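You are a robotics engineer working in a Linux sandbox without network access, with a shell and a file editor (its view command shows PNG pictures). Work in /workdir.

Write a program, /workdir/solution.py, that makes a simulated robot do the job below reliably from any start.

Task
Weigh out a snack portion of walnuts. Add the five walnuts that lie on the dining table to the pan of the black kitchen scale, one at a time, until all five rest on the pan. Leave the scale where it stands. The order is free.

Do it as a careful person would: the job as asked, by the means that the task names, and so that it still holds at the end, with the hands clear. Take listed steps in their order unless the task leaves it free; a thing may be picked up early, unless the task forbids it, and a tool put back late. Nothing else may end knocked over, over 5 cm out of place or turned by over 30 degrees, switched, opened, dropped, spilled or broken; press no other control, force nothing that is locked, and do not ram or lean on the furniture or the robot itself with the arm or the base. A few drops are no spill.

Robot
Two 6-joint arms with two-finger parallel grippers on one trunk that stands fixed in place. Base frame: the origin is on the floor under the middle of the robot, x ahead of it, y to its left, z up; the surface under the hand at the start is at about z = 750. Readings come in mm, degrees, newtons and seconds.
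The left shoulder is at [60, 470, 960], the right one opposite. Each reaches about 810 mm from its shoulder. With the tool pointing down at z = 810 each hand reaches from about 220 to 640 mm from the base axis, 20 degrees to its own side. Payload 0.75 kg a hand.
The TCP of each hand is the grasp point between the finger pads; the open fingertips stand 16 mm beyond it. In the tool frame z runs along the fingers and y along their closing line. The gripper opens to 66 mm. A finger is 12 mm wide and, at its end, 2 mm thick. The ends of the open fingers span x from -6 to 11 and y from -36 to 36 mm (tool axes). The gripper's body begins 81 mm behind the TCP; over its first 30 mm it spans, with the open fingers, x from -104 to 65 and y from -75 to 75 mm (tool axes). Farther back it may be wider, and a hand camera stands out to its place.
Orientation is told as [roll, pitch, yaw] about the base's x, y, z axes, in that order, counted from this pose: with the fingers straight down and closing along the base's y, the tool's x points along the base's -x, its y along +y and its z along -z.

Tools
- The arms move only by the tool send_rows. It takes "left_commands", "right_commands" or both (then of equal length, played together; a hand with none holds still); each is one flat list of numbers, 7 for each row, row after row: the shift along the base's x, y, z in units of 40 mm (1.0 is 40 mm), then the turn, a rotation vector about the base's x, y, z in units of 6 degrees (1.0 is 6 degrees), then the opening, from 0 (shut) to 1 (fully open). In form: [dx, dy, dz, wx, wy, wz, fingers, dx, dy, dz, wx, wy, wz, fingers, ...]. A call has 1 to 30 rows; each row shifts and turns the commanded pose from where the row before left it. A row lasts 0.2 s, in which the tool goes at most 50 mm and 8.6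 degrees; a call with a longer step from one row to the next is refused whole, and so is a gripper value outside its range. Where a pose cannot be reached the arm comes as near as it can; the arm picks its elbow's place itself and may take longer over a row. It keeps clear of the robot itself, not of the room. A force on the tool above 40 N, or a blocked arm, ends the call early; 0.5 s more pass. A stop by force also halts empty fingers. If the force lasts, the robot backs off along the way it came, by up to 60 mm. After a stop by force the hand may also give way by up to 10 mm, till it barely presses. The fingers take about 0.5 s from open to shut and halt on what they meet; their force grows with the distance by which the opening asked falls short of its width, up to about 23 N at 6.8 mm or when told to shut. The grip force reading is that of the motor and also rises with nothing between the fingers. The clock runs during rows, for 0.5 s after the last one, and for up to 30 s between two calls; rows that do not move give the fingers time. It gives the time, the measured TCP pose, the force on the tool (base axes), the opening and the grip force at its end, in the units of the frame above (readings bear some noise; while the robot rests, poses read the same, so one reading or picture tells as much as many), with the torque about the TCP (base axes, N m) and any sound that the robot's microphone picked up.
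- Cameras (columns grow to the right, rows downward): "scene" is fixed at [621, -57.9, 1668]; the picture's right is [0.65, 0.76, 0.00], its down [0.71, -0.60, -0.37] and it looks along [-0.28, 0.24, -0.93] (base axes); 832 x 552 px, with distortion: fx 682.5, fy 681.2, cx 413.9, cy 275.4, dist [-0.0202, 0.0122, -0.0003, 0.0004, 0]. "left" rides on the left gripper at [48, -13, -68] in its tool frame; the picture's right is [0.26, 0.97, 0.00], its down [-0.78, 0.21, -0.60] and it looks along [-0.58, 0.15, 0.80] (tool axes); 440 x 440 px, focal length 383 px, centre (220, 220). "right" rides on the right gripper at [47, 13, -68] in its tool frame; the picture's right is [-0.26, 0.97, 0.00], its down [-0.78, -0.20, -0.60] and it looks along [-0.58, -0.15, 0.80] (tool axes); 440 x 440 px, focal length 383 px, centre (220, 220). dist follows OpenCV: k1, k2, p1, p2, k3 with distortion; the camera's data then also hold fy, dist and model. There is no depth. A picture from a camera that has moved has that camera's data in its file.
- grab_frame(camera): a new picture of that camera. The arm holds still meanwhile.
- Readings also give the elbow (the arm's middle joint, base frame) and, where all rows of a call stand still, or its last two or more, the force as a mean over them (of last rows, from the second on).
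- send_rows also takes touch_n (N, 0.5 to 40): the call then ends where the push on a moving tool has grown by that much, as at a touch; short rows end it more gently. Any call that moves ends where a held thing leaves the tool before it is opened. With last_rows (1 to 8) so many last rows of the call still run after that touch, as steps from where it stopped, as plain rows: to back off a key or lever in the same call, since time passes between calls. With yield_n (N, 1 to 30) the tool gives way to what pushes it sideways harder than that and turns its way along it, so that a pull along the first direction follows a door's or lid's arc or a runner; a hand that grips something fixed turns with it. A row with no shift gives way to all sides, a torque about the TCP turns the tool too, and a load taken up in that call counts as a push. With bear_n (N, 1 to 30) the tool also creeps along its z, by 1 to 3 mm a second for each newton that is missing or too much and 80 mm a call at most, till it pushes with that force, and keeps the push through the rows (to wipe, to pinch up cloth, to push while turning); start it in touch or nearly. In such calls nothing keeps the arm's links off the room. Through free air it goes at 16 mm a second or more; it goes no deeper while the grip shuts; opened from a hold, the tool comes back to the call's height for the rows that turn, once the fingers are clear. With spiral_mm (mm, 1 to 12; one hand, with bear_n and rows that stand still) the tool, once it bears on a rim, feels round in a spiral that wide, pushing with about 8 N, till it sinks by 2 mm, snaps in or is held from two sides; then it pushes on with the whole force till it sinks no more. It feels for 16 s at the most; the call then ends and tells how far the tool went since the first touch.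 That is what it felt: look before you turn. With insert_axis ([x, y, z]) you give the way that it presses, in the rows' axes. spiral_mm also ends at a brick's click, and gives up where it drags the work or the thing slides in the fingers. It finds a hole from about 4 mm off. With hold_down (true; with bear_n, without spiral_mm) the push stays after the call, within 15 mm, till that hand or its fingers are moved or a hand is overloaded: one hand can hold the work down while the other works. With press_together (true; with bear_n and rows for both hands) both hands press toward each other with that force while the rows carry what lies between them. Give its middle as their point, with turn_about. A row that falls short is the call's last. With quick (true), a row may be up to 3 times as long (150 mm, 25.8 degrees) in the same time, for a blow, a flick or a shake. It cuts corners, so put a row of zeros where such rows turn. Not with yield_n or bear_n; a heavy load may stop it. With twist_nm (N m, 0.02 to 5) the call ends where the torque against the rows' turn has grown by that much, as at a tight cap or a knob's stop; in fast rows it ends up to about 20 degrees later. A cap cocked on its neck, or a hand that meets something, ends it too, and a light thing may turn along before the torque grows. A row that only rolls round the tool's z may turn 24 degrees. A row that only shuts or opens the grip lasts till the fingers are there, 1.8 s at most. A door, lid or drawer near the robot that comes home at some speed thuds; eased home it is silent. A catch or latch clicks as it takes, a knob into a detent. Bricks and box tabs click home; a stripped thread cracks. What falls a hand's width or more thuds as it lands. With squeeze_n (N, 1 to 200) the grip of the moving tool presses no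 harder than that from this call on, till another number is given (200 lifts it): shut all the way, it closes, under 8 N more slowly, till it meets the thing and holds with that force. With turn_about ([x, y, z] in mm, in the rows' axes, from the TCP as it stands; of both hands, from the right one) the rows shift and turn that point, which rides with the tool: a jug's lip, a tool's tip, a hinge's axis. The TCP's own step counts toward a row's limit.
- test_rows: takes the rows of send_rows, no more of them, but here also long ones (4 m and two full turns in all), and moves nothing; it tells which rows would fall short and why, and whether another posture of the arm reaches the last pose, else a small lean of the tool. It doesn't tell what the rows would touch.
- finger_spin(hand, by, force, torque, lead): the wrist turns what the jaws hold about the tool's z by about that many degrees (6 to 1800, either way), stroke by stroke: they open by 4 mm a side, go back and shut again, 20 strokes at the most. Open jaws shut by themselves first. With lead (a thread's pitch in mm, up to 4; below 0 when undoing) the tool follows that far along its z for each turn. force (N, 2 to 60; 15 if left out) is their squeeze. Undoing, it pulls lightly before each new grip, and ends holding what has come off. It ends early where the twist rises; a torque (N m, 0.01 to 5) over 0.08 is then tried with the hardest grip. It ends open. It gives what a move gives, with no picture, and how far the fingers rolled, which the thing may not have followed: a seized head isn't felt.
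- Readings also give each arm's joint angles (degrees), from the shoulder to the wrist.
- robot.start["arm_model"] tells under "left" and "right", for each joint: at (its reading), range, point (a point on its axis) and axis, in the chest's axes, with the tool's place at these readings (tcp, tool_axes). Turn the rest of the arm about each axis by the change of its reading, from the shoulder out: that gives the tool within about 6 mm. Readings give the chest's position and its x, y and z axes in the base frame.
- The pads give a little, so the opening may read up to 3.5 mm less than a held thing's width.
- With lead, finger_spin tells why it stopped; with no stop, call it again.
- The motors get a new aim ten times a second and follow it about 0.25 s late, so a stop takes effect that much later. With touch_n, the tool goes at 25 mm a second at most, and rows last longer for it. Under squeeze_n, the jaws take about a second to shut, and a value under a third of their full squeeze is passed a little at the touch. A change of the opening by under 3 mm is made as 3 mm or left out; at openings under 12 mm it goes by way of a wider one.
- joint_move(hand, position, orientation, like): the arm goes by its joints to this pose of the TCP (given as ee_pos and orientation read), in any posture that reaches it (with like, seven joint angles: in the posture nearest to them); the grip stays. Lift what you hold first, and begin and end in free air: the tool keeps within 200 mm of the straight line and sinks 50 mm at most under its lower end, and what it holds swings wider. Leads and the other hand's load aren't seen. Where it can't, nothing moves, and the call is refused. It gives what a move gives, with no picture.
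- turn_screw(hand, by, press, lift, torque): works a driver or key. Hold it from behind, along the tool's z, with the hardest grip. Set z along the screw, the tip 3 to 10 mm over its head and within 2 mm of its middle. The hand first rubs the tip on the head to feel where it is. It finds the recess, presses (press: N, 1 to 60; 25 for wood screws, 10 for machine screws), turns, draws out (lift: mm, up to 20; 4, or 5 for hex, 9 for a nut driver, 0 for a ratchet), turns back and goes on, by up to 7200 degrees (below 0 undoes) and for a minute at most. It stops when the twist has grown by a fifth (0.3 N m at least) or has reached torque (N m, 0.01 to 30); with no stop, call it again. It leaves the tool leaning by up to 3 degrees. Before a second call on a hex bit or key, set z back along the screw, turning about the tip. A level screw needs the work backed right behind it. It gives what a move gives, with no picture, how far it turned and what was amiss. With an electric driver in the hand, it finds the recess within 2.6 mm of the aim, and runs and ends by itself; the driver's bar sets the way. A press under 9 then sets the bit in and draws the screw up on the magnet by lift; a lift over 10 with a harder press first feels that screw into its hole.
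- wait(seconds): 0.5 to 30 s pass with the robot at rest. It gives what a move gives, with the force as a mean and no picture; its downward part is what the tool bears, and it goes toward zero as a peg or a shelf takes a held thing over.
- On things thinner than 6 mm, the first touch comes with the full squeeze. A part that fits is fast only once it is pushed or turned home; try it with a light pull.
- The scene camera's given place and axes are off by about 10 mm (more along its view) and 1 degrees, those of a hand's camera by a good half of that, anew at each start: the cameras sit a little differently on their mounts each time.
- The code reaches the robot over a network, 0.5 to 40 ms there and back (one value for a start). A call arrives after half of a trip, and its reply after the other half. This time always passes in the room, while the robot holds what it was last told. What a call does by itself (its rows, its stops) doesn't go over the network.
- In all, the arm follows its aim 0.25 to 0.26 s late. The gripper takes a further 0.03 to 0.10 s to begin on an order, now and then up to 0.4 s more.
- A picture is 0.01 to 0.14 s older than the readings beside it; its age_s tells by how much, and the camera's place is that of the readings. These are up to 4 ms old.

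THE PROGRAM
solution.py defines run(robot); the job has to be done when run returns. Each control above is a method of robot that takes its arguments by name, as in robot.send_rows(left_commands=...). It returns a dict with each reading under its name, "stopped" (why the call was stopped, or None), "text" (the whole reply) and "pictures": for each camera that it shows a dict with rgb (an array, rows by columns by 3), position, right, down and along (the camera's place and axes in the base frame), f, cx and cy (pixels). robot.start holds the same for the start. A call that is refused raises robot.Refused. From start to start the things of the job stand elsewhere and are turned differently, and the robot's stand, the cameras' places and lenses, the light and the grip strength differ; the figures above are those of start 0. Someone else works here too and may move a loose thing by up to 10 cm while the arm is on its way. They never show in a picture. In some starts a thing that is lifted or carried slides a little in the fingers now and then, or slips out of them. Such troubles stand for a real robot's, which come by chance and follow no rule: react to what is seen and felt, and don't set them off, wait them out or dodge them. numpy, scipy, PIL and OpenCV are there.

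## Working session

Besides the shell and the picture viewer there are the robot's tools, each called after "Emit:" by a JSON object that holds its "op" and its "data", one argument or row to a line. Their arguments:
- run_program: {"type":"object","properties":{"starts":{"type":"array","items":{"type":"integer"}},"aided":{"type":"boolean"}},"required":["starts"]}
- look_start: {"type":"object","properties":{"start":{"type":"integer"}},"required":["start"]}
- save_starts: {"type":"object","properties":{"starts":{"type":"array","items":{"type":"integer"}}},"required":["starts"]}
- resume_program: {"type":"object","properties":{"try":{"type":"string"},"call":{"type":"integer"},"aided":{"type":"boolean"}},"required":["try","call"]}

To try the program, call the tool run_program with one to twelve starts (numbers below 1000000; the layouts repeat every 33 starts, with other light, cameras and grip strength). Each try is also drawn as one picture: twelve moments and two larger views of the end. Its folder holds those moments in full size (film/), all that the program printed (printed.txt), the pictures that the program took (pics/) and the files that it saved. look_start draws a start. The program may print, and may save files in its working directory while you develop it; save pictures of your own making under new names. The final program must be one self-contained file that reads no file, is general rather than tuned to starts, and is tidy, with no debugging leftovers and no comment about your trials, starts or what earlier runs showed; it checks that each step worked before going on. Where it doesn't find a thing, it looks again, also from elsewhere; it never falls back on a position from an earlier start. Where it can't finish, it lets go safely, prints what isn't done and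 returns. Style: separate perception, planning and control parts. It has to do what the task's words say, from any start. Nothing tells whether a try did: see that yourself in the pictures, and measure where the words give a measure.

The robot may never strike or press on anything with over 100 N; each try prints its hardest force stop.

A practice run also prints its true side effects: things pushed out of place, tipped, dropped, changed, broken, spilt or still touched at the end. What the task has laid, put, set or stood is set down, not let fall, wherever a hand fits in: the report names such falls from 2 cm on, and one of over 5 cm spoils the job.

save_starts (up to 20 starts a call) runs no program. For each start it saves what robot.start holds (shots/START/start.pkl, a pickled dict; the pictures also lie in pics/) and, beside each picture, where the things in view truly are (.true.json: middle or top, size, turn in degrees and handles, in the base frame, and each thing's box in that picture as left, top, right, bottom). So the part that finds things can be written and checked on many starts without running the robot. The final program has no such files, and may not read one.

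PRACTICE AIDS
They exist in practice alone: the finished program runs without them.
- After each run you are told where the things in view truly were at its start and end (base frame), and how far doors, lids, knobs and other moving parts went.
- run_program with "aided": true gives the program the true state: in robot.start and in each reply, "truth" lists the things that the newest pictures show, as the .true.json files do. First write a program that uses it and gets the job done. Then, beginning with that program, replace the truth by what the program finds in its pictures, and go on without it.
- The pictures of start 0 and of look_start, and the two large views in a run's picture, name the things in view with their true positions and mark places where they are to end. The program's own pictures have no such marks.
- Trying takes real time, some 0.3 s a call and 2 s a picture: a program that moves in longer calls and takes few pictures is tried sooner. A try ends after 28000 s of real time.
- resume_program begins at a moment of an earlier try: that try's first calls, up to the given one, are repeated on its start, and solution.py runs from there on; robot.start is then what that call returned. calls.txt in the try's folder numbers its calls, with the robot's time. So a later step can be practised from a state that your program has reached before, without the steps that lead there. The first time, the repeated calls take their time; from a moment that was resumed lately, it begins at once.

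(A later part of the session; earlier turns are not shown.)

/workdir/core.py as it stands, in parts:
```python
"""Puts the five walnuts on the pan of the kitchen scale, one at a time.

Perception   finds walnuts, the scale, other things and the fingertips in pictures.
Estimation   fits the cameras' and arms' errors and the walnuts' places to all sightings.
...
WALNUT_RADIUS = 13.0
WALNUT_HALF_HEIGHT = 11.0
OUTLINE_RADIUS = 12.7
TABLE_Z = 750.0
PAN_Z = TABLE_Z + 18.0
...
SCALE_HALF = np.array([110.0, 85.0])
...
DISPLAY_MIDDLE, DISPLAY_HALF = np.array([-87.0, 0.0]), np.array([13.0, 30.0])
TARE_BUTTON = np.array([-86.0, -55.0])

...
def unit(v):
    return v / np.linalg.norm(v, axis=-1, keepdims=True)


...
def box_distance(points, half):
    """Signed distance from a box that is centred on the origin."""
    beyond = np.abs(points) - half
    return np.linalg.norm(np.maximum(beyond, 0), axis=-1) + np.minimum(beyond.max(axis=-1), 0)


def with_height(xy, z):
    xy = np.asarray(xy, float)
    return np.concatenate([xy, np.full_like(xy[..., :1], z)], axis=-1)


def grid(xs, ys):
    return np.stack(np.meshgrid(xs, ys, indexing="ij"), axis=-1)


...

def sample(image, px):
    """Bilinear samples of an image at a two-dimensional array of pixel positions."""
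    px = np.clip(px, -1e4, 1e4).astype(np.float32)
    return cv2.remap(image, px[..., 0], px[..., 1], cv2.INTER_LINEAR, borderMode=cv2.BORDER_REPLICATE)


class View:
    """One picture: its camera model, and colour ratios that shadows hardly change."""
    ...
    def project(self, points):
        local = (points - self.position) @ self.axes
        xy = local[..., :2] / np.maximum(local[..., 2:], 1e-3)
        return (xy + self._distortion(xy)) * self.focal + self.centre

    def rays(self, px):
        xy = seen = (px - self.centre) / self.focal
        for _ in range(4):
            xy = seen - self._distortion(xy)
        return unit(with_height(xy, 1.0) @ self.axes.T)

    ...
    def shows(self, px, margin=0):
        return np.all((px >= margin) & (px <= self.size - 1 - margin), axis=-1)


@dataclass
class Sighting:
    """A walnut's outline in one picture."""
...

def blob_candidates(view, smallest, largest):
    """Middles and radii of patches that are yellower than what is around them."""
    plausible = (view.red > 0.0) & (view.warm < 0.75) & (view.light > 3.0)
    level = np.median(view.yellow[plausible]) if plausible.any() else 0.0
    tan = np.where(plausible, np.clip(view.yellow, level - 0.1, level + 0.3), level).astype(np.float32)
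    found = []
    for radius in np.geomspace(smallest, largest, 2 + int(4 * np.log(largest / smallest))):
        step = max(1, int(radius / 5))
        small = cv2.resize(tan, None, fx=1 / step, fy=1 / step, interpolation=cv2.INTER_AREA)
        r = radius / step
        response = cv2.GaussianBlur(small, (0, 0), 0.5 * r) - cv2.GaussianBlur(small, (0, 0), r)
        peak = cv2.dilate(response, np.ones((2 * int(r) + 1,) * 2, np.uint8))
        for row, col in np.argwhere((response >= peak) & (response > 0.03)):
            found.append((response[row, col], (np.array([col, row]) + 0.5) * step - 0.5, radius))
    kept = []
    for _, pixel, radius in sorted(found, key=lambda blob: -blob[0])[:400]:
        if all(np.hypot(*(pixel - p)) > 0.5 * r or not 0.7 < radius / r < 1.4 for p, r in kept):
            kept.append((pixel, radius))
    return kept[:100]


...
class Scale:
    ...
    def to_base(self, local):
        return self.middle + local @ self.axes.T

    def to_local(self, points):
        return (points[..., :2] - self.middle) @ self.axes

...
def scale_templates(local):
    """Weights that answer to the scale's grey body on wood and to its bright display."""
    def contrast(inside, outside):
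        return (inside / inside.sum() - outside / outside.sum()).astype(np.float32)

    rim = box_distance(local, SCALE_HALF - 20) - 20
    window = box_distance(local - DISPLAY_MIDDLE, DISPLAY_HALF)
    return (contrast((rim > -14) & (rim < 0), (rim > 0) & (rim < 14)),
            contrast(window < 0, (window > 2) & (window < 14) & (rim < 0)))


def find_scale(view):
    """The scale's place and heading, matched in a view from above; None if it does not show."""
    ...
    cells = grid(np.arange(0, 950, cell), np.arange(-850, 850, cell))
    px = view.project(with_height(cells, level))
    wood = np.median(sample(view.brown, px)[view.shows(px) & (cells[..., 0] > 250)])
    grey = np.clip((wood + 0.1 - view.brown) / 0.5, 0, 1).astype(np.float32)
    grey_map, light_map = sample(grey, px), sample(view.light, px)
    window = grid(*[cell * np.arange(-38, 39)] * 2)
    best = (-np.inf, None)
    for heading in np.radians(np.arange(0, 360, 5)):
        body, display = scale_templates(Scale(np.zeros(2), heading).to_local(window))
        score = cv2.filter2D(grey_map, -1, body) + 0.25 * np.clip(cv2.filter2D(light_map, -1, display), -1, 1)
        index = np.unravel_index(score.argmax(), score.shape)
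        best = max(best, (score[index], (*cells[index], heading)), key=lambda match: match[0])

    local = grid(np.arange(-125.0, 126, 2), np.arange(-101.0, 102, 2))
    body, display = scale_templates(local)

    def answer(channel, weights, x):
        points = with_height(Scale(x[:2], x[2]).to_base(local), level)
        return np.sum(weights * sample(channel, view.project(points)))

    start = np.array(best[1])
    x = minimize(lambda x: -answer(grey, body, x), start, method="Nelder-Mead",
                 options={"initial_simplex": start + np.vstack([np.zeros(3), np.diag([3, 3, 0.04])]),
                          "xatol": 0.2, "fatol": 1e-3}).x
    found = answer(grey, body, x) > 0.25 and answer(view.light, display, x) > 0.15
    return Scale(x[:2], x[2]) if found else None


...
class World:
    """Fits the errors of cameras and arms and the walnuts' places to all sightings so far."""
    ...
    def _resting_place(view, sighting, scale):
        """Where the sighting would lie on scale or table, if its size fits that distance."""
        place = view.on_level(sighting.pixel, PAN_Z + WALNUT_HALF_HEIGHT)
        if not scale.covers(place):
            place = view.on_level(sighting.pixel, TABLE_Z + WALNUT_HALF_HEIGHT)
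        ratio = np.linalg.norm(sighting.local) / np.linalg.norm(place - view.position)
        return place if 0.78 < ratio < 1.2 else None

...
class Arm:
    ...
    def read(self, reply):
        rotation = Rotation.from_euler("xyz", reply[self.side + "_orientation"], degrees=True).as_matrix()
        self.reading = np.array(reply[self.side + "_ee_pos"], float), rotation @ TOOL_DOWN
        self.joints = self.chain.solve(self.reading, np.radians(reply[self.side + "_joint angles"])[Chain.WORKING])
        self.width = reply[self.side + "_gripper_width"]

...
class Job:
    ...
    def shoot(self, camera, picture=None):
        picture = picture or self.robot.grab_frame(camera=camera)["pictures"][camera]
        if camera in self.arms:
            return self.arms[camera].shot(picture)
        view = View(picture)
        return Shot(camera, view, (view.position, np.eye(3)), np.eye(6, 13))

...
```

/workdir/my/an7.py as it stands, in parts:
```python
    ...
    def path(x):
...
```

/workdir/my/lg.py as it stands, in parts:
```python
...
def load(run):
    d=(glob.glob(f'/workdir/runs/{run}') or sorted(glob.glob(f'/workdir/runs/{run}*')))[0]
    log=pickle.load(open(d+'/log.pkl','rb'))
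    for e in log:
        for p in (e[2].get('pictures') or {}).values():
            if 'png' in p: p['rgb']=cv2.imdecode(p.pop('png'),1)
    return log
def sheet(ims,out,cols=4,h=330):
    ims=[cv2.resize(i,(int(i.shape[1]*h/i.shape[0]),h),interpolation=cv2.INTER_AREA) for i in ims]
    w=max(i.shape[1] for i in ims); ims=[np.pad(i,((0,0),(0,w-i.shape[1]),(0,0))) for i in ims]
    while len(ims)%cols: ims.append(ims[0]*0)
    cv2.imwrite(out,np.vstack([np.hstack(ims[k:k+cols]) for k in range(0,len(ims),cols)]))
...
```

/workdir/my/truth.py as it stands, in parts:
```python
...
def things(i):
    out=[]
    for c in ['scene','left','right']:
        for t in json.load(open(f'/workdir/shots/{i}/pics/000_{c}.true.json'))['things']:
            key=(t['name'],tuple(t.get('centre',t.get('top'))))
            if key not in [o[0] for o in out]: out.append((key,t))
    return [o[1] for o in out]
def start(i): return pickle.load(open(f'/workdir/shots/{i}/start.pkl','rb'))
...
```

View /workdir/my/a.png

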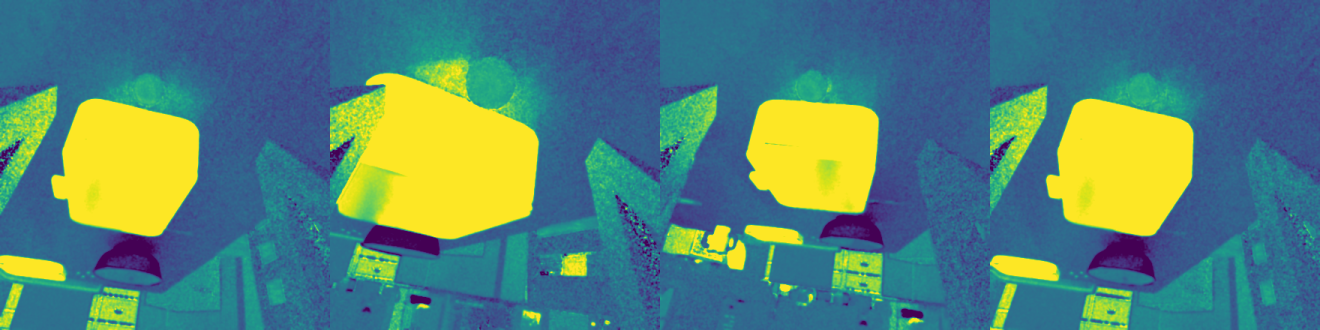

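Emit:
{"op": "save_starts", "data": {
  "starts": [200,201,202,203,204,205,206,207,208,209,210,211,212,213,214,215,216,217,218,219]
}}

```text
shots/200: start.pkl, pics/000_scene.true.json, pics/000_right.true.json, pics/000_left.true.json
shots/201: start.pkl, pics/000_scene.true.json, pics/000_right.true.json, pics/000_left.true.json
shots/202: start.pkl, pics/000_scene.true.json, pics/000_right.true.json, pics/000_left.true.json
shots/203: start.pkl, pics/000_scene.true.json, pics/000_right.true.json, pics/000_left.true.json
shots/204: start.pkl, pics/000_scene.true.json, pics/000_right.true.json, pics/000_left.true.json
shots/205: start.pkl, pics/000_scene.true.json, pics/000_right.true.json, pics/000_left.true.json
shots/206: start.pkl, pics/000_scene.true.json, pics/000_right.true.json, pics/000_left.true.json
shots/207: start.pkl, pics/000_scene.true.json, pics/000_right.true.json, pics/000_left.true.json
shots/208: start.pkl, pics/000_scene.true.json, pics/000_right.true.json, pics/000_left.true.json
shots/209: start.pkl, pics/000_scene.true.json, pics/000_right.true.json, pics/000_left.true.json
shots/210: start.pkl, pics/000_scene.true.json, pics/000_right.true.json, pics/000_left.true.json
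shots/211: start.pkl, pics/000_scene.true.json, pics/000_right.true.json, pics/000_left.true.json
shots/212: start.pkl, pics/000_scene.true.json, pics/000_right.true.json, pics/000_left.true.json
shots/213: start.pkl, pics/000_scene.true.json, pics/000_right.true.json, pics/000_left.true.json
shots/214: start.pkl, pics/000_scene.true.json, pics/000_right.true.json, pics/000_left.true.json
shots/215: start.pkl, pics/000_scene.true.json, pics/000_right.true.json, pics/000_left.true.json
shots/216: start.pkl, pics/000_scene.true.json, pics/000_right.true.json, pics/000_left.true.json
shots/217: start.pkl, pics/000_scene.true.json, pics/000_right.true.json, pics/000_left.true.json
shots/218: start.pkl, pics/000_scene.true.json, pics/000_right.true.json, pics/000_left.true.json
shots/219: start.pkl, pics/000_scene.true.json, pics/000_right.true.json, pics/000_left.true.json
```

Emit:
{"op": "save_starts", "data": {
  "starts": [220,221,222,223,224,225,226,227,228,229,230,231,232,233,234,235,236,237,238,239]
}}

```text
shots/220: start.pkl, pics/000_scene.true.json, pics/000_right.true.json, pics/000_left.true.json
shots/221: start.pkl, pics/000_scene.true.json, pics/000_right.true.json, pics/000_left.true.json
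shots/222: start.pkl, pics/000_scene.true.json, pics/000_right.true.json, pics/000_left.true.json
shots/223: start.pkl, pics/000_scene.true.json, pics/000_right.true.json, pics/000_left.true.json
shots/224: start.pkl, pics/000_scene.true.json, pics/000_right.true.json, pics/000_left.true.json
shots/225: start.pkl, pics/000_scene.true.json, pics/000_right.true.json, pics/000_left.true.json
shots/226: start.pkl, pics/000_scene.true.json, pics/000_right.true.json, pics/000_left.true.json
shots/227: start.pkl, pics/000_scene.true.json, pics/000_right.true.json, pics/000_left.true.json
shots/228: start.pkl, pics/000_scene.true.json, pics/000_right.true.json, pics/000_left.true.json
shots/229: start.pkl, pics/000_scene.true.json, pics/000_right.true.json, pics/000_left.true.json
shots/230: start.pkl, pics/000_scene.true.json, pics/000_right.true.json, pics/000_left.true.json
shots/231: start.pkl, pics/000_scene.true.json, pics/000_right.true.json, pics/000_left.true.json
shots/232: start.pkl, pics/000_scene.true.json, pics/000_right.true.json, pics/000_left.true.json
shots/233: start.pkl, pics/000_scene.true.json, pics/000_right.true.json, pics/000_left.true.json
shots/234: start.pkl, pics/000_scene.true.json, pics/000_right.true.json, pics/000_left.true.json
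shots/235: start.pkl, pics/000_scene.true.json, pics/000_right.true.json, pics/000_left.true.json
shots/236: start.pkl, pics/000_scene.true.json, pics/000_right.true.json, pics/000_left.true.json
shots/237: start.pkl, pics/000_scene.true.json, pics/000_right.true.json, pics/000_left.true.json
shots/238: start.pkl, pics/000_scene.true.json, pics/000_right.true.json, pics/000_left.true.json
shots/239: start.pkl, pics/000_scene.true.json, pics/000_right.true.json, pics/000_left.true.json
```

Emit:
{"op": "save_starts", "data": {
  "starts": [240,241,242,243,244,245,246,247,248,249,250,251,252,253,254,255,256,257,258,259]
}}

```text
shots/240: start.pkl, pics/000_scene.true.json, pics/000_right.true.json, pics/000_left.true.json
shots/241: start.pkl, pics/000_scene.true.json, pics/000_right.true.json, pics/000_left.true.json
shots/242: start.pkl, pics/000_scene.true.json, pics/000_right.true.json, pics/000_left.true.json
shots/243: start.pkl, pics/000_scene.true.json, pics/000_right.true.json, pics/000_left.true.json
shots/244: start.pkl, pics/000_scene.true.json, pics/000_right.true.json, pics/000_left.true.json
shots/245: start.pkl, pics/000_scene.true.json, pics/000_right.true.json, pics/000_left.true.json
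shots/246: start.pkl, pics/000_scene.true.json, pics/000_right.true.json, pics/000_left.true.json
shots/247: start.pkl, pics/000_scene.true.json, pics/000_right.true.json, pics/000_left.true.json
shots/248: start.pkl, pics/000_scene.true.json, pics/000_right.true.json, pics/000_left.true.json
shots/249: start.pkl, pics/000_scene.true.json, pics/000_right.true.json, pics/000_left.true.json
shots/250: start.pkl, pics/000_scene.true.json, pics/000_right.true.json, pics/000_left.true.json
shots/251: start.pkl, pics/000_scene.true.json, pics/000_right.true.json, pics/000_left.true.json
shots/252: start.pkl, pics/000_scene.true.json, pics/000_right.true.json, pics/000_left.true.json
shots/253: start.pkl, pics/000_scene.true.json, pics/000_right.true.json, pics/000_left.true.json
shots/254: start.pkl, pics/000_scene.true.json, pics/000_right.true.json, pics/000_left.true.json
shots/255: start.pkl, pics/000_scene.true.json, pics/000_right.true.json, pics/000_left.true.json
shots/256: start.pkl, pics/000_scene.true.json, pics/000_right.true.json, pics/000_left.true.json
shots/257: start.pkl, pics/000_scene.true.json, pics/000_right.true.json, pics/000_left.true.json
shots/258: start.pkl, pics/000_scene.true.json, pics/000_right.true.json, pics/000_left.true.json
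shots/259: start.pkl, pics/000_scene.true.json, pics/000_right.true.json, pics/000_left.true.json
```

Emit:
{"op": "save_starts", "data": {
  "starts": [260,261,262,263,264,265,266,267,268,269,270,271,272,273,274,275,276,277,278,279]
}}

```text
shots/260: start.pkl, pics/000_scene.true.json, pics/000_right.true.json, pics/000_left.true.json
shots/261: start.pkl, pics/000_scene.true.json, pics/000_right.true.json, pics/000_left.true.json
shots/262: start.pkl, pics/000_scene.true.json, pics/000_right.true.json, pics/000_left.true.json
shots/263: start.pkl, pics/000_scene.true.json, pics/000_right.true.json, pics/000_left.true.json
shots/264: start.pkl, pics/000_scene.true.json, pics/000_right.true.json, pics/000_left.true.json
shots/265: start.pkl, pics/000_scene.true.json, pics/000_right.true.json, pics/000_left.true.json
shots/266: start.pkl, pics/000_scene.true.json, pics/000_right.true.json, pics/000_left.true.json
shots/267: start.pkl, pics/000_scene.true.json, pics/000_right.true.json, pics/000_left.true.json
shots/268: start.pkl, pics/000_scene.true.json, pics/000_right.true.json, pics/000_left.true.json
shots/269: start.pkl, pics/000_scene.true.json, pics/000_right.true.json, pics/000_left.true.json
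shots/270: start.pkl, pics/000_scene.true.json, pics/000_right.true.json, pics/000_left.true.json
shots/271: start.pkl, pics/000_scene.true.json, pics/000_right.true.json, pics/000_left.true.json
shots/272: start.pkl, pics/000_scene.true.json, pics/000_right.true.json, pics/000_left.true.json
shots/273: start.pkl, pics/000_scene.true.json, pics/000_right.true.json, pics/000_left.true.json
shots/274: start.pkl, pics/000_scene.true.json, pics/000_right.true.json, pics/000_left.true.json
shots/275: start.pkl, pics/000_scene.true.json, pics/000_right.true.json, pics/000_left.true.json
shots/276: start.pkl, pics/000_scene.true.json, pics/000_right.true.json, pics/000_left.true.json
shots/277: start.pkl, pics/000_scene.true.json, pics/000_right.true.json, pics/000_left.true.json
shots/278: start.pkl, pics/000_scene.true.json, pics/000_right.true.json, pics/000_left.true.json
shots/279: start.pkl, pics/000_scene.true.json, pics/000_right.true.json, pics/000_left.true.json
```

Emit:
{"op": "save_starts", "data": {
  "starts": [280,281,282,283,284,285,286,287,288,289,290,291,292,293,294,295,296,297,298,299]
}}

```text
shots/280: start.pkl, pics/000_scene.true.json, pics/000_right.true.json, pics/000_left.true.json
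shots/281: start.pkl, pics/000_scene.true.json, pics/000_right.true.json, pics/000_left.true.json
shots/282: start.pkl, pics/000_scene.true.json, pics/000_right.true.json, pics/000_left.true.json
shots/283: start.pkl, pics/000_scene.true.json, pics/000_right.true.json, pics/000_left.true.json
shots/284: start.pkl, pics/000_scene.true.json, pics/000_right.true.json, pics/000_left.true.json
shots/285: start.pkl, pics/000_scene.true.json, pics/000_right.true.json, pics/000_left.true.json
shots/286: start.pkl, pics/000_scene.true.json, pics/000_right.true.json, pics/000_left.true.json
shots/287: start.pkl, pics/000_scene.true.json, pics/000_right.true.json, pics/000_left.true.json
shots/288: start.pkl, pics/000_scene.true.json, pics/000_right.true.json, pics/000_left.true.json
shots/289: start.pkl, pics/000_scene.true.json, pics/000_right.true.json, pics/000_left.true.json
shots/290: start.pkl, pics/000_scene.true.json, pics/000_right.true.json, pics/000_left.true.json
shots/291: start.pkl, pics/000_scene.true.json, pics/000_right.true.json, pics/000_left.true.json
shots/292: start.pkl, pics/000_scene.true.json, pics/000_right.true.json, pics/000_left.true.json
shots/293: start.pkl, pics/000_scene.true.json, pics/000_right.true.json, pics/000_left.true.json
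shots/294: start.pkl, pics/000_scene.true.json, pics/000_right.true.json, pics/000_left.true.json
shots/295: start.pkl, pics/000_scene.true.json, pics/000_right.true.json, pics/000_left.true.json
shots/296: start.pkl, pics/000_scene.true.json, pics/000_right.true.json, pics/000_left.true.json
shots/297: start.pkl, pics/000_scene.true.json, pics/000_right.true.json, pics/000_left.true.json
shots/298: start.pkl, pics/000_scene.true.json, pics/000_right.true.json, pics/000_left.true.json
shots/299: start.pkl, pics/000_scene.true.json, pics/000_right.true.json, pics/000_left.true.json
```

```bash
cd /workdir && ls shots | wc -l && cat > my/t11.py <<'E'
import sys,glob,os,numpy as np,cv2,pickle
sys.path[:0]=['/workdir','/workdir/my']
from lg import load,sheet
from truth import *
from core import *
items=[]
for i in sorted(map(int,os.listdir('shots'))):
    sc=[t for t in things(i) if t['name']=='kitchen scale']
    items.append((str(i),start(i)['pictures']['scene'],sc[0]['centre'] if sc else None))
for d in sorted(glob.glob('runs/00[6-9]*')):
    log=load(os.path.basename(d)); 
    sh=[r['pictures']['scene'] for n,k,r,w in log if n=='grab_frame' and k['camera']=='scene' and 'check' not in w]
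    n=int(d.split('start')[1]); sc=[t for t in things(n%33) if t['name']=='kitchen scale']
    items.append((f'r{n}a',sh[0],sc[0]['centre'])); items.append((f'r{n}z',sh[-1],sc[0]['centre']))
pickle.dump(items,open('my/scenes.pkl','wb'))
ims=[];acc=[]
local = grid(np.arange(-130.0, 131, 1), np.arange(-105.0, 106, 1))
for name,p,c in items:
    v=View(p); s=find_scale(v)
    if s is None: print(name,'none'); s=Scale(np.array(c[:2]),0.0)
    h=(np.degrees(s.heading)+180)%360-180
    if abs(h)>6 or (c is not None and np.linalg.norm(s.middle-c[:2])>40): print(name,round(h),s.middle.round(),c)
    if abs(h)>90: s.heading+=np.pi
    px=v.project(with_height(s.to_base(local),PAN_Z)); im=sample(np.asarray(p['rgb']),px)[:,:,::-1].copy()
    l=sample(v.light,px); rim=box_distance(local,SCALE_HALF); acc.append(l)
    cv2.putText(im,name,(3,20),0,0.7,(0,255,255),2)
    ims.append((np.percentile(l[rim<-8],80),im))
ims.sort(key=lambda a:-a[0])
m=np.median(acc,axis=0); m=np.clip((m-m.min())/(m.max()-m.min())*255,0,255).astype(np.uint8)
np.save('my/scale_med.npy',np.median(acc,axis=0))
sheet([cv2.cvtColor(m,cv2.COLOR_GRAY2BGR)]+[i for _,i in ims[:23]],'my/a.png',8,200)
E
time python3 my/t11.py
```

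```text
140
22 -45 [ 387. -379.] [389.0, -389.0, 759.0]
220 -45 [ 396. -409.] [389.0, -389.0, 759.0]
235 0 [462.  30.] [500.0, 50.0, 759.0]
253 -46 [ 388. -385.] [389.0, -389.0, 759.0]
263 179 [532.   0.] [550.0, 0.0, 759.0]
286 -45 [ 377. -393.] [389.0, -389.0, 759.0]
r22a -45 [ 388. -379.] [389.0, -389.0, 759.0]
r22z -45 [ 388. -379.] [389.0, -389.0, 759.0]
r112a -180 [503.   5.] [500.0, 0.0, 759.0]
r112z -180 [504.   5.] [500.0, 0.0, 759.0]
real	2m35.025s
user	2m33.724s
sys	0m1.481s
```

View /workdir/my/a.png

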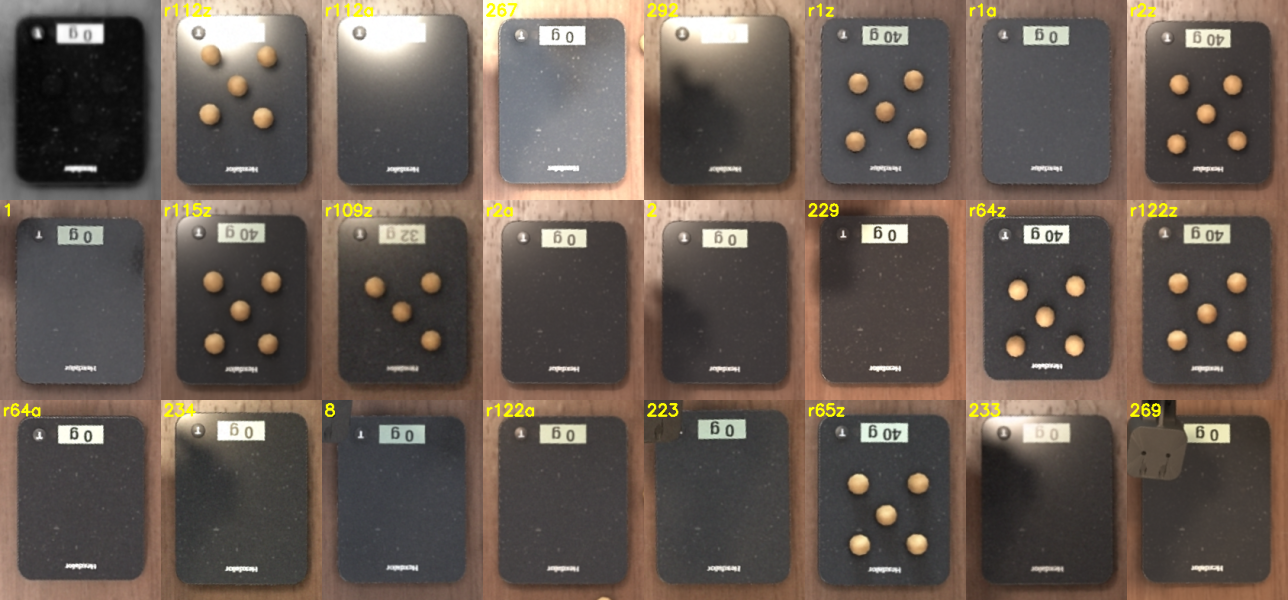

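```bash
cd /workdir && python3 - <<'E'
import numpy as np
m=np.load('my/scale_med.npy'); np.set_printoptions(precision=1,suppress=True,linewidth=220)
m=m-np.median(m[100:160,70:140])
x=np.arange(-130,131); y=np.arange(-105,106)
print(np.c_[x[206:240:2],m[206:240:2,88:123].mean(1)].T)
print(np.c_[y[75:137:3],m[217:224,75:137:3].mean(0)].T)
print(np.c_[x[22:64:2],m[22:64:2,80:131].mean(1)].T)
E
cat > my/t12.py <<'E'
import sys,numpy as np,pickle,time
sys.path[:0]=['/workdir','/workdir/my']
from core import *
from multiprocessing import Pool
items=pickle.load(open('my/scenes.pkl','rb'))
def f(it):
    name,p,c=it; v=View(p); s=find_scale(v)
    if abs((np.degrees(s.heading)+180)%360-180)>90: s.heading+=np.pi
    local = grid(np.arange(-125.0, 126, 2), np.arange(-101.0, 102, 2))
    level=(TABLE_Z + PAN_Z) / 2 + 3
    return name,sample(v.light,v.project(with_height(s.to_base(local),PAN_Z))),sample(v.light,v.project(with_height(s.to_base(local),level)))
with Pool(2) as P: out=P.map(f,items)
pickle.dump(out,open('my/scale_tops.pkl','wb'))
E
OMP_NUM_THREADS=1 python3 my/t12.py
```

```text
[[ 76.   78.   80.   82.   84.   86.   88.   90.   92.   94.   96.   98.  100.  102.  104.  106.  108. ]
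 [  0.    0.    0.    0.    0.1   0.6   1.1   1.2   0.9   0.3   0.    0.    0.    0.    0.    0.    0.1]]
[[-30.  -27.  -24.  -21.  -18.  -15.  -12.   -9.   -6.   -3.    0.    3.    6.    9.   12.   15.   18.   21.   24.   27.   30. ]
 [  0.   -0.    0.    0.4   0.9   0.9   1.    1.1   1.    1.1   1.1   1.    1.    0.9   1.    1.1   1.    0.6   0.   -0.   -0. ]]
[[-108.  -106.  -104.  -102.  -100.   -98.   -96.   -94.   -92.   -90.   -88.   -86.   -84.   -82.   -80.   -78.   -76.   -74.   -72.   -70.   -68. ]
 [   0.2    0.1    0.1    0.1    0.4    1.     1.2    1.2    1.2    1.1    1.1    1.1    1.1    1.1    1.1    1.2    1.1    0.7    0.2    0.     0. ]]
```

```bash
cd /workdir && cat > my/t13.py <<'E'
import sys,numpy as np,pickle
sys.path[:0]=['/workdir','/workdir/my']
from core import *
np.set_printoptions(precision=2,suppress=True,linewidth=200)
out=pickle.load(open('my/scale_tops.pkl','rb'))
local = grid(np.arange(-125.0, 126, 2), np.arange(-101.0, 102, 2))
def contrast(inside, outside): return (inside / inside.sum() - outside / outside.sum())
def T(local,hx):
    rim = box_distance(local, SCALE_HALF - 20) - 20
    window = box_distance(local - DISPLAY_MIDDLE, DISPLAY_HALF)
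    logo=box_distance(local-[90,0],np.array([hx,21.]))
    return contrast(window < 0, (window > 2) & (window < 14) & (rim < 0)),contrast(logo<0,(logo>1)&(logo<7))
for hx in (5,7):
  for which in (1,2):
    a=np.array([[np.sum(w*o[which]) for w in (*T(local,hx),*T(-local,hx))] for o in out])
    print(hx,which,'pcts D L Dflip Lflip'); print(np.percentile(a,[0,2,50,98,100],axis=0))
    for k in (1,2,3):
        d=a[:,0]+k*a[:,1]-a[:,2]-k*a[:,3]; o=np.argsort(d)[:5]; print(k,[(out[i][0],round(d[i],2)) for i in o],'min total',(a[:,0]+k*a[:,1]).min().round(2))
for i in np.argsort(a[:,0]+a[:,1])[:6]: print(out[i][0],a[i])
E
python3 my/t13.py
```

```text
5 1 pcts D L Dflip Lflip
[[-0.01  0.32 -0.02 -0.36]
 [ 0.42  0.49  0.09 -0.25]
 [ 0.99  0.92  0.21  0.08]
 [ 1.18  1.08  0.26  0.42]
 [ 1.19  1.11  0.28  0.5 ]]
1 [('267', np.float64(0.54)), ('263', np.float64(0.58)), ('222', np.float64(0.79)), ('r1z', np.float64(0.79)), ('r2z', np.float64(0.8))] min total 0.85
2 [('267', np.float64(0.72)), ('222', np.float64(0.89)), ('r1z', np.float64(1.14)), ('248', np.float64(1.15)), ('r1a', np.float64(1.2))] min total 1.25
3 [('267', np.float64(0.91)), ('222', np.float64(0.99)), ('248', np.float64(1.36)), ('r1z', np.float64(1.49)), ('22', np.float64(1.53))] min total 1.64
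5 2 pcts D L Dflip Lflip
[[-0.02  0.33  0.01 -0.37]
 [ 0.42  0.53  0.09 -0.26]
 [ 1.    0.93  0.21  0.04]
 [ 1.17  1.09  0.27  0.41]
 [ 1.2   1.13  0.28  0.44]]
1 [('263', np.float64(0.58)), ('267', np.float64(0.73)), ('r112a', np.float64(0.83)), ('r2z', np.float64(0.83)), ('r112z', np.float64(0.85))] min total 0.9
2 [('267', np.float64(1.01)), ('222', np.float64(1.25)), ('r2z', np.float64(1.31)), ('2', np.float64(1.36)), ('r2a', np.float64(1.38))] min total 1.3
3 [('267', np.float64(1.28)), ('222', np.float64(1.57)), ('r2z', np.float64(1.8)), ('r60a', np.float64(1.85)), ('2', np.float64(1.86))] min total 1.67
7 1 pcts D L Dflip Lflip
[[-0.01  0.28 -0.02 -0.19]
 [ 0.42  0.44  0.09 -0.1 ]
 [ 0.99  0.68  0.21  0.2 ]
 [ 1.18  0.79  0.26  0.41]
 [ 1.19  0.82  0.28  0.58]]
1 [('263', np.float64(0.37)), ('267', np.float64(0.41)), ('r112a', np.float64(0.58)), ('r112z', np.float64(0.59)), ('r1z', np.float64(0.62))] min total 0.67
2 [('267', np.float64(0.46)), ('22', np.float64(0.66)), ('r1z', np.float64(0.79)), ('r1a', np.float64(0.82)), ('1', np.float64(0.86))] min total 1.02
3 [('267', np.float64(0.51)), ('22', np.float64(0.69)), ('r1z', np.float64(0.96)), ('r1a', np.float64(0.98)), ('1', np.float64(1.05))] min total 1.31
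7 2 pcts D L Dflip Lflip
[[-0.02  0.28  0.01 -0.22]
 [ 0.42  0.49  0.09 -0.12]
 [ 1.    0.68  0.21  0.16]
 [ 1.17  0.79  0.27  0.39]
 [ 1.2   0.81  0.28  0.55]]
1 [('263', np.float64(0.36)), ('242', np.float64(0.54)), ('267', np.float64(0.56)), ('r112a', np.float64(0.59)), ('r112z', np.float64(0.6))] min total 0.66
2 [('267', np.float64(0.66)), ('22', np.float64(0.79)), ('242', np.float64(0.88)), ('263', np.float64(0.95)), ('r1z', np.float64(1.02))] min total 1.11
3 [('267', np.float64(0.76)), ('22', np.float64(0.86)), ('242', np.float64(1.22)), ('222', np.float64(1.23)), ('r1a', np.float64(1.24))] min total 1.39
263 [-0.02  0.68  0.22  0.08]
r112a [0.16 0.62 0.19 0.01]
r112z [0.18 0.63 0.2  0.  ]
267 [0.55 0.28 0.09 0.18]
292 [0.32 0.67 0.24 0.02]
1 [0.69 0.43 0.15 0.17]
```

```bash
cd /workdir && cp core.py my/core_v2.py && python3 - <<'E'
s=open('core.py').read()
def rep(a,b):
    global s
    assert s.count(a)==1,(s.count(a),a)
    s=s.replace(a,b)
rep('''TARE_BUTTON = np.array''','''LOGO_MIDDLE, LOGO_HALF = np.array([90.0, 0.0]), np.array([5.0, 21.0])
TARE_BUTTON = np.array''')
rep('''    """Weights that answer to the scale's grey body on wood and to its bright display."""''',
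    '''    """Weights that answer to the scale's grey body on wood, and to its bright display and logo."""''')
rep('''    return (contrast((rim > -14) & (rim < 0), (rim > 0) & (rim < 14)),
            contrast(window < 0, (window > 2) & (window < 14) & (rim < 0)))''',
'''    logo = box_distance(local - LOGO_MIDDLE, LOGO_HALF)
    return (contrast((rim > -14) & (rim < 0), (rim > 0) & (rim < 14)),
            contrast(window < 0, (window > 2) & (window < 14) & (rim < 0)) + contrast(logo < 0, (logo > 1) & (logo < 7)))''')
rep('''        body, display = scale_templates(Scale(np.zeros(2), heading).to_local(window))
        score = cv2.filter2D(grey_map, -1, body) + 0.25 * np.clip(cv2.filter2D(light_map, -1, display), -1, 1)''',
'''        body, marks = scale_templates(Scale(np.zeros(2), heading).to_local(window))
        score = cv2.filter2D(grey_map, -1, body) + 0.25 * np.clip(cv2.filter2D(light_map, -1, marks), -1, 1)''')
rep('''    body, display = scale_templates(local)
''','''    body, marks = scale_templates(local)
''')
rep('''    found = answer(grey, body, x) > 0.25 and answer(view.light, display, x) > 0.15
    return Scale(x[:2], x[2]) if found else None''',
'''    reverse, x = sorted([x, x + [0, 0, np.pi]], key=lambda x: answer(view.light, marks, x))
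    lead = answer(view.light, marks, x) - max(answer(view.light, marks, reverse), 0)
    return Scale(x[:2], x[2]) if answer(grey, body, x) > 0.25 and lead > 0.3 else None''')

a=s.index('def blob_candidates'); b=s.index('@dataclass\nclass Scale')
s=s[:a]+'''def blobs(image, smallest, largest, least):
    """Middles and radii of the patches that stand out most from what is around them."""
    found = []
    for radius in np.geomspace(smallest, largest, 2 + int(4 * np.log(largest / smallest))):
        step = max(1, int(radius / 5))
        small = cv2.resize(image.astype(np.float32), None, fx=1 / step, fy=1 / step, interpolation=cv2.INTER_AREA)
        r = radius / step
        response = cv2.GaussianBlur(small, (0, 0), 0.5 * r) - cv2.GaussianBlur(small, (0, 0), r)
        peak = cv2.dilate(response, np.ones((2 * int(r) + 1,) * 2, np.uint8))
        for row, col in np.argwhere((response >= peak) & (response > least)):
            found.append((response[row, col], (np.array([col, row]) + 0.5) * step - 0.5, radius))
    kept = []
    for _, pixel, radius in sorted(found, key=lambda blob: -blob[0])[:400]:
        if all(np.hypot(*(pixel - p)) > 0.5 * r or not 0.7 < radius / r < 1.4 for p, r in kept):
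            kept.append((pixel, radius))
    return kept[:100]


def walnut_candidates(view, smallest, largest):
    """Tan patches that are yellower or brighter than what is around them."""
    tan = (view.red > 0.0) & (view.warm < 0.75) & (view.light > 3.0)
    if not tan.any():
        return []
    yellow, light = np.median(view.yellow[tan]), np.median(view.light[tan])
    yellower = np.where(tan, np.clip(view.yellow - yellow, -0.1, 0.3), 0)
    brighter = np.where(tan & (view.yellow > yellow), np.clip(view.light - light, -0.5, 0.7), np.minimum(view.light - light, 0))
    return blobs(yellower, smallest, largest, 0.03) + blobs(brighter, smallest, largest, 0.06)


def steps_along(profiles, span):
    """At each place of each profile: the mean of the next `span` samples less that of the last."""
    total = np.cumsum(profiles, axis=1)
    return np.pad(total[:, 2 * span:] - 2 * total[:, span:-span] + total[:, :-2 * span], ((0, 0), (span, span))) / span


def trace_outline(view, pixel, radius):
    """On spokes from a tan blob's middle: where its colour ends, and where the brightness jumps.

    Returns those points and the numbers of their spokes; none for a blob of another colour.
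    """
    angle = np.linspace(0, 2 * np.pi, SPOKES, endpoint=False)
    way = np.stack([np.cos(angle), np.sin(angle)], axis=-1)
    step, core = 0.025 * radius, 22
    px = pixel + way[:, None] * (step * np.arange(72))[:, None]
    yellow, red, warm, light = (sample(channel, px) for channel in (view.yellow, view.red, view.warm, view.light))
    own_yellow, own_red, own_warm = (np.median(channel[:, :core]) for channel in (yellow, red, warm))
    if not (0.02 < own_red < 0.5 and 0.18 < own_warm < 0.7):
        return np.empty((0, 2)), np.empty(0, int)
    change = np.maximum(np.abs(yellow - own_yellow), np.abs(red - own_red) - 0.1)
    change = cv2.GaussianBlur(np.minimum(change, 0.25), (0, 0), sigmaX=1.5, sigmaY=0.3)
    jumps = np.stack([steps_along(change, 8) / 0.045,
                      np.abs(steps_along(light, int(np.clip(2.5 / step, 2, 8)))) / 0.1])[..., core:]
    edge = pixel + way * ((jumps.argmax(axis=2) + core + 0.5) * step)[..., None]
    clear = (jumps.max(axis=2) > 1) & view.shows(edge, 2)
    return edge[clear], np.nonzero(clear)[1]


def fit_cone(rays, slack):
    """Axis, half angle and members of the cone on which most of the rays lie."""
    order = np.random.default_rng(0).permuted(np.tile(np.arange(len(rays)), (100, 1)), axis=1)
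    a, b, c = rays[order[:, :3].T]
    axes = unit(np.cross(b - a, c - a) + 1e-15)
    angles = np.arccos(np.minimum(np.abs(rays @ axes.T), 1))
    miss = np.abs(angles - angles[order[:, 0], np.arange(len(order))])
    members = miss[:, np.minimum(miss, slack).sum(axis=0).argmin()] < slack
    for _ in range(2):
        cone = np.linalg.lstsq(rays[members], np.ones(members.sum()), rcond=None)[0]
        half = np.arccos(min(1 / np.linalg.norm(cone), 1 - 1e-9))
        members = np.abs(np.arccos(np.clip(rays @ unit(cone), -1, 1)) - half) < slack
        if members.sum() < 3:
            break
    return unit(cone), half, members


def fit_walnut(view, pixel, radius):
    """Fits the outline of a squat ball to a blob, in a space stretched to make it round."""
    stretch = np.array([1.0, 1.0, WALNUT_RADIUS / WALNUT_HALF_HEIGHT])
    for _ in range(3):
        edge, spokes = trace_outline(view, pixel, radius)
        if len(set(spokes)) < 0.4 * SPOKES:
            return None
        axis, half, members = fit_cone(unit(view.rays(edge) * stretch), (0.06 * radius + 0.5) / view.focal[0])
        support = len(set(spokes[members])) / SPOKES
        if support < 1 / 3:
            return None
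        offset = axis * OUTLINE_RADIUS / np.sin(half) / stretch
        pixel, before = view.project(view.position + offset), radius
        radius = np.linalg.norm(edge[members] - pixel, axis=1).mean()
        if not 0.55 < radius / before < 1.6:
            return None
    return Sighting(pixel, radius, offset @ view.axes, support)


def find_walnuts(view, nearest, farthest):
    """The walnut outlines between two distances from the camera, the most complete first."""
    size = view.focal[0] * OUTLINE_RADIUS
    fits = (fit_walnut(view, *blob) for blob in walnut_candidates(view, size / farthest, size / nearest))
    kept = []
    for fit in sorted((f for f in fits if f and f.support >= 0.58), key=lambda f: -f.support):
        if all(np.hypot(*(fit.pixel - k.pixel)) > 0.8 * max(k.radius, fit.radius) for k in kept):
            kept.append(fit)
    return kept


'''+s[b:]
rep('''def sample(image, px):''','''SPOKES = 48


def sample(image, px):''')
open('core.py','w').write(s)
E
python3 -c "
import json;print(json.load(open('/workdir/shots/200/pics/000_scene.true.json'))['things'][:2])"
cat > my/t14.py <<'E'
"""Walnut detector on saved starts: old against new."""
import sys,os,json,numpy as np,pickle,time,importlib
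sys.path[:0]=['/workdir','/workdir/my']
from truth import start
from multiprocessing import Pool
import cv2; cv2.setNumThreads(1)
M=importlib.import_module(sys.argv[1])
def f(i):
    st=start(i); out=[]
    for c in ('scene','left','right'):
        p=st['pictures'][c]; v=M.View(p); h=v.position[2]-750
        T=[t for t in json.load(open(f'/workdir/shots/{i}/pics/000_{c}.true.json'))['things'] if t['name']=='walnut']
        boxes=[np.array(t['box'],float) for t in T]
        t0=time.process_time(); S=M.find_walnuts(v,*((80,560) if c!='scene' else (h-50,1.3*h))); dt=time.process_time()-t0
        S=[s for s in S if M.World._resting_place(v,s,M.Scale(np.array([5e3,5e3]),0)) is not None]
        used=set()
        for b in boxes:
            m=(b[:2]+b[2:])/2; r=(b[2:]-b[:2]).mean()/2
            k=[k for k,s in enumerate(S) if np.hypot(*(s.pixel-m))<0.6*r]
            used|=set(k); s=S[k[0]] if k else None
            out.append(dict(i=i,c=c,true=True,px=m,r=r,s=s,dt=dt,inside=bool(v.shows(m,r))))
        out+=[dict(i=i,c=c,true=False,px=s.pixel,r=s.radius,s=s,dt=dt) for k,s in enumerate(S) if k not in used]
    return out
with Pool(2) as P: R=sum(P.map(f,sorted(map(int,os.listdir('shots')))),[])
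pickle.dump([{**r,'s':r['s'] and vars(r['s'])} for r in R],open(f'my/det_{sys.argv[1]}.pkl','wb'))
for c in (('scene',),('left','right')):
    t=[r for r in R if r['c'] in c and r['true'] and r['inside']]; fp=[r for r in R if r['c'] in c and not r['true']]
    sup=np.array([r['s'].support if r['s'] else 0 for r in t])
    e=np.array([[*(r['s'].pixel-r['px']),r['s'].radius-r['r']] for r in t if r['s']])
    print(c,len(t),'missed',(sup==0).sum(),'<.7',(sup<=.7).sum(),'<.8',(sup<.8).sum(),'<.9',(sup<.9).sum(),'err',e.mean(0).round(2),e.std(0).round(2),'FP',len(fp),[sum(r['s'].support>x for r in fp) for x in (.7,.8,.9)],'dt',np.mean([r['dt'] for r in t]).round(2))
E
export OMP_NUM_THREADS=1; time python3 my/t14.py core_v2; time python3 my/t14.py core
```

```text
[{'name': 'walnut', 'centre': [411.0, -102.0, 761.0], 'size': [26.0, 26.0, 22.0], 'yaw': 125.0, 'tilt': 0, 'foot_top_z': [750.0, 772.0], 'box': [484, 332, 498, 345]}, {'name': 'kitchen scale pan', 'top': [518.0, 50.0, 768.0], 'size': [146.0, 140.0], 'yaw': -90.0}]multiprocessing.pool.RemoteTraceback: 
"""
Traceback (most recent call last):
  File "/workdir/my/t14.py", line 13, in f
    boxes=[np.array(t['box'],float) for t in T]
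                    ~^^^^^^^
KeyError: 'box'
"""

The above exception was the direct cause of the following exception:

Traceback (most recent call last):
  File "/workdir/my/t14.py", line 24, in <module>
    with Pool(2) as P: R=sum(P.map(f,sorted(map(int,os.listdir('shots')))),[])
                             ~~~~~^^^^^^^^^^^^^^^^^^^^^^^^^^^^^^^^^^^^^^^^
KeyError: 'box'

real	0m0.889s
user	0m1.163s
sys	0m0.112s
multiprocessing.pool.RemoteTraceback: 
"""
Traceback (most recent call last):
  File "/workdir/my/t14.py", line 13, in f
    boxes=[np.array(t['box'],float) for t in T]
                    ~^^^^^^^
KeyError: 'box'
"""

The above exception was the direct cause of the following exception:

Traceback (most recent call last):
  File "/workdir/my/t14.py", line 24, in <module>
    with Pool(2) as P: R=sum(P.map(f,sorted(map(int,os.listdir('shots')))),[])
                             ~~~~~^^^^^^^^^^^^^^^^^^^^^^^^^^^^^^^^^^^^^^^^
KeyError: 'box'

real	0m1.850s
user	0m2.997s
sys	0m0.135s
```

```bash
cd /workdir && sed -i "s/for t in T\]$/for t in T if 'box' in t]/" my/t14.py && export OMP_NUM_THREADS=1; time python3 my/t14.py core_v2; time python3 my/t14.py core
```

```text
('scene',) 700 missed 16 <.7 20 <.8 32 <.9 66 err [-0.43 -0.49  0.43] [0.4  0.43 0.38] FP 10 [np.int64(0), np.int64(0), np.int64(0)] dt 0.07
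('left', 'right') 544 missed 7 <.7 14 <.8 50 <.9 90 err [-0.47 -0.44  0.22] [0.51 0.6  0.4 ] FP 10 [np.int64(0), np.int64(0), np.int64(0)] dt 0.06
('scene',) 700 missed 13 <.7 15 <.8 16 <.9 21 err [-0.43 -0.56 -0.08] [0.36 0.43 0.33] FP 449 [85, 19, 0] dt 0.3
('left', 'right') 544 missed 7 <.7 8 <.8 12 <.9 24 err [-0.51 -0.17 -0.3 ] [0.51 0.7  0.41] FP 151 [15, 3, 0] dt 0.2
real	0m15.664s
user	0m28.987s
sys	0m0.522s

real	0m52.842s
user	1m40.270s
sys	0m0.498s
```

```bash
cd /workdir && cat > my/t15.py <<'E'
import sys,pickle,numpy as np,cv2
sys.path[:0]=['/workdir','/workdir/my']
from truth import start
from lg import sheet
R=pickle.load(open('my/det_core.pkl','rb'))
def crop(r,txt):
    im=np.asarray(start(r['i'])['pictures'][r['c']]['rgb'])[:,:,::-1]
    k=40/(2.2*r['r'])*1.25; M=np.array([[k,0,50-k*r['px'][0]],[0,k,50-k*r['px'][1]]])
    o=cv2.warpAffine(np.ascontiguousarray(im),M,(100,100),flags=cv2.INTER_LINEAR); cv2.putText(o,txt,(1,10),0,0.36,(0,255,255),1); return o
fp=sorted([r for r in R if not r['true']],key=lambda r:-r['s']['support'])[:48]
ms=sorted([r for r in R if r['true'] and r['inside']],key=lambda r:r['s']['support'] if r['s'] else 0)[:48]
sheet([crop(r,f"{r['i']}{r['c'][0]} {r['s']['support'] if r['s'] else 0:.2f}") for r in fp+ms],'my/a.png',12,100)
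E
python3 my/t15.py
```

```text
(no output)
```

View /workdir/my/a.png

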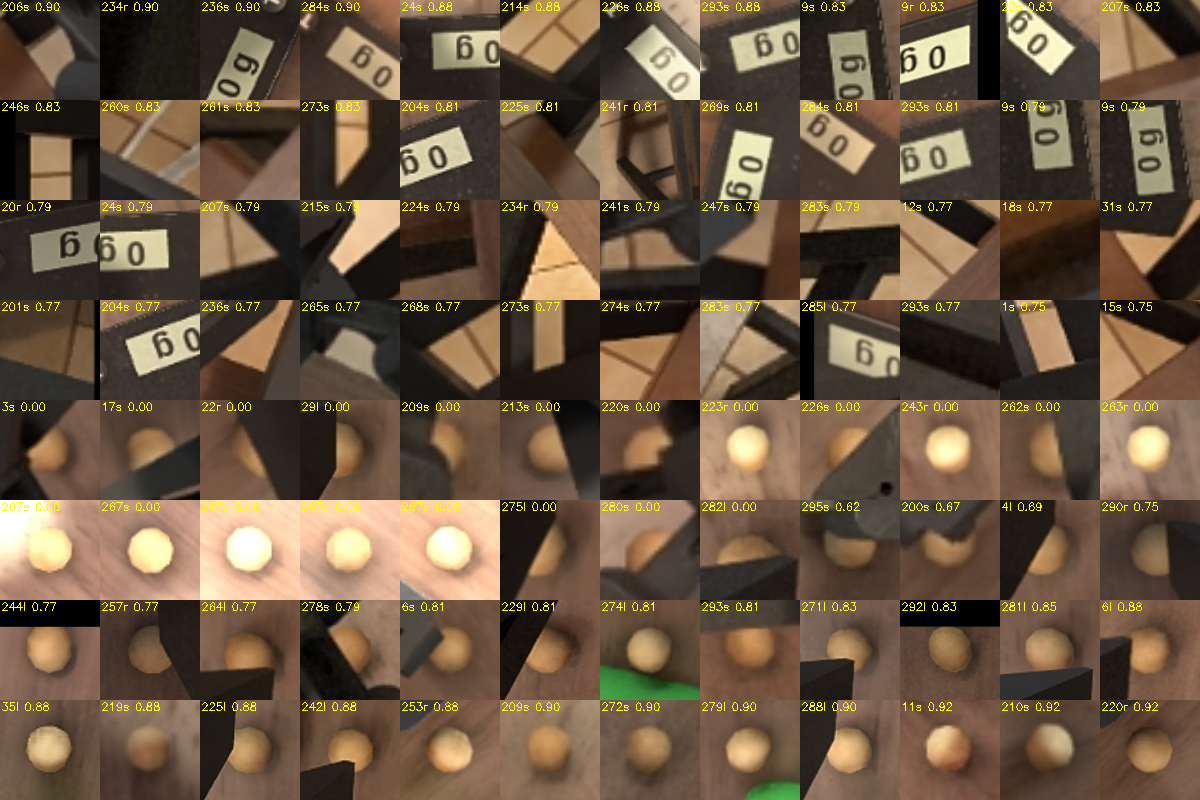

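```bash
cd /workdir && python3 - <<'E'
import sys,numpy as np,cv2,json,os
sys.path[:0]=['/workdir','/workdir/my']
from truth import start
from lg import sheet
from core import *
sheet([np.asarray(start(i)['pictures'][c]['rgb'])[:,:,::-1] for i,c in [(267,'scene'),(223,'right'),(243,'right'),(267,'left')]],'my/a.png',2,440)
rows=[]
for i in sorted(map(int,os.listdir('shots'))):
    st=start(i)
    for c in ('scene','left','right'):
        v=View(st['pictures'][c]); rgb=np.asarray(st['pictures'][c]['rgb'])
        for t in json.load(open(f'/workdir/shots/{i}/pics/000_{c}.true.json'))['things']:
            if t['name']=='walnut' and 'box' in t:
                b=np.array(t['box'],float); m=(b[:2]+b[2:])/2-0.5; r=(b[2:]-b[:2]).mean()/2
                yy,xx=np.mgrid[:v.size[1],:v.size[0]]; k=np.hypot(xx-m[0],yy-m[1])<0.45*r
                if k.any(): rows.append((i,'slr'.index(c[0]),*np.median(rgb[k],axis=0),np.median(v.red[k]),np.median(v.warm[k]),np.median(v.yellow[k])))
a=np.array(rows); np.set_printoptions(precision=2,suppress=True,linewidth=200)
print(np.percentile(a[:,2:],[0,1,3,10,50,90,97,99,100],axis=0))
print(a[np.argsort(-a[:,3])[:16]])
print(a[np.argsort(a[:,5])[:24]])
E
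```

```text
[[ 83.    62.    41.    -0.     0.01   0.01]
 [118.7   88.7   56.     0.06   0.28   0.12]
 [132.    99.    66.     0.15   0.3    0.13]
 [150.   114.    75.     0.19   0.33   0.15]
 [188.5  145.    96.5    0.25   0.39   0.19]
 [225.   179.   124.     0.31   0.45   0.22]
 [250.   204.9  147.     0.33   0.47   0.24]
 [255.   228.9  164.65   0.35   0.48   0.27]
 [255.   255.   253.     0.47   0.54   0.35]]
[[267.     0.   255.   255.   233.5   -0.     0.09   0.09]
 [267.     0.   255.   255.   194.5    0.     0.27   0.27]
 [267.     0.   255.   255.   192.5    0.     0.27   0.27]
 [267.     0.   255.   255.   253.    -0.     0.01   0.01]
 [267.     0.   255.   254.   186.5    0.     0.31   0.3 ]
 [263.     2.   255.   254.   189.     0.01   0.29   0.27]
 [243.     2.   255.   251.   189.     0.02   0.28   0.26]
 [223.     2.   255.   249.   187.     0.03   0.28   0.25]
 [263.     2.   255.   248.   182.     0.03   0.3    0.27]
 [223.     2.   255.   246.   184.     0.04   0.29   0.26]
 [229.     0.   255.   241.   160.     0.06   0.41   0.35]
 [234.     1.   255.   233.5  158.     0.09   0.38   0.31]
 [243.     2.   255.   231.   165.     0.1    0.33   0.25]
 [229.     0.   255.   228.   149.5    0.12   0.41   0.31]
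 [234.     2.   253.5  226.5  158.     0.11   0.35   0.26]
 [237.     1.   255.   226.   153.     0.12   0.38   0.28]]
[[267.     0.   255.   255.   233.5   -0.     0.09   0.09]
 [267.     0.   255.   255.   253.    -0.     0.01   0.01]
 [267.     0.   255.   255.   194.5    0.     0.27   0.27]
 [267.     0.   255.   255.   192.5    0.     0.27   0.27]
 [267.     0.   255.   254.   186.5    0.     0.31   0.3 ]
 [263.     2.   255.   254.   189.     0.01   0.29   0.27]
 [243.     2.   255.   251.   189.     0.02   0.28   0.26]
 [210.     2.   229.   223.   176.     0.02   0.23   0.21]
 [223.     2.   255.   249.   187.     0.03   0.28   0.25]
 [263.     2.   255.   248.   182.     0.03   0.3    0.27]
 [  4.     2.   149.   144.   112.     0.03   0.23   0.2 ]
 [223.     2.   255.   246.   184.     0.04   0.29   0.26]
 [210.     2.   222.   210.   161.5    0.05   0.25   0.21]
 [210.     1.   229.5  216.5  168.5    0.06   0.24   0.2 ]
 [229.     0.   255.   241.   160.     0.06   0.41   0.35]
 [  4.     2.   175.   162.   120.5    0.07   0.29   0.23]
 [210.     1.   199.   182.   142.     0.08   0.24   0.18]
 [234.     1.   255.   233.5  158.     0.09   0.38   0.31]
 [243.     2.   255.   231.   165.     0.1    0.33   0.25]
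 [266.     2.   148.   133.    98.     0.11   0.3    0.21]
 [258.     1.   245.   217.   164.5    0.11   0.27   0.19]
 [234.     2.   253.5  226.5  158.     0.11   0.35   0.26]
 [210.     1.   215.   190.   142.     0.12   0.29   0.2 ]
 [229.     0.   255.   228.   149.5    0.12   0.41   0.31]]
```

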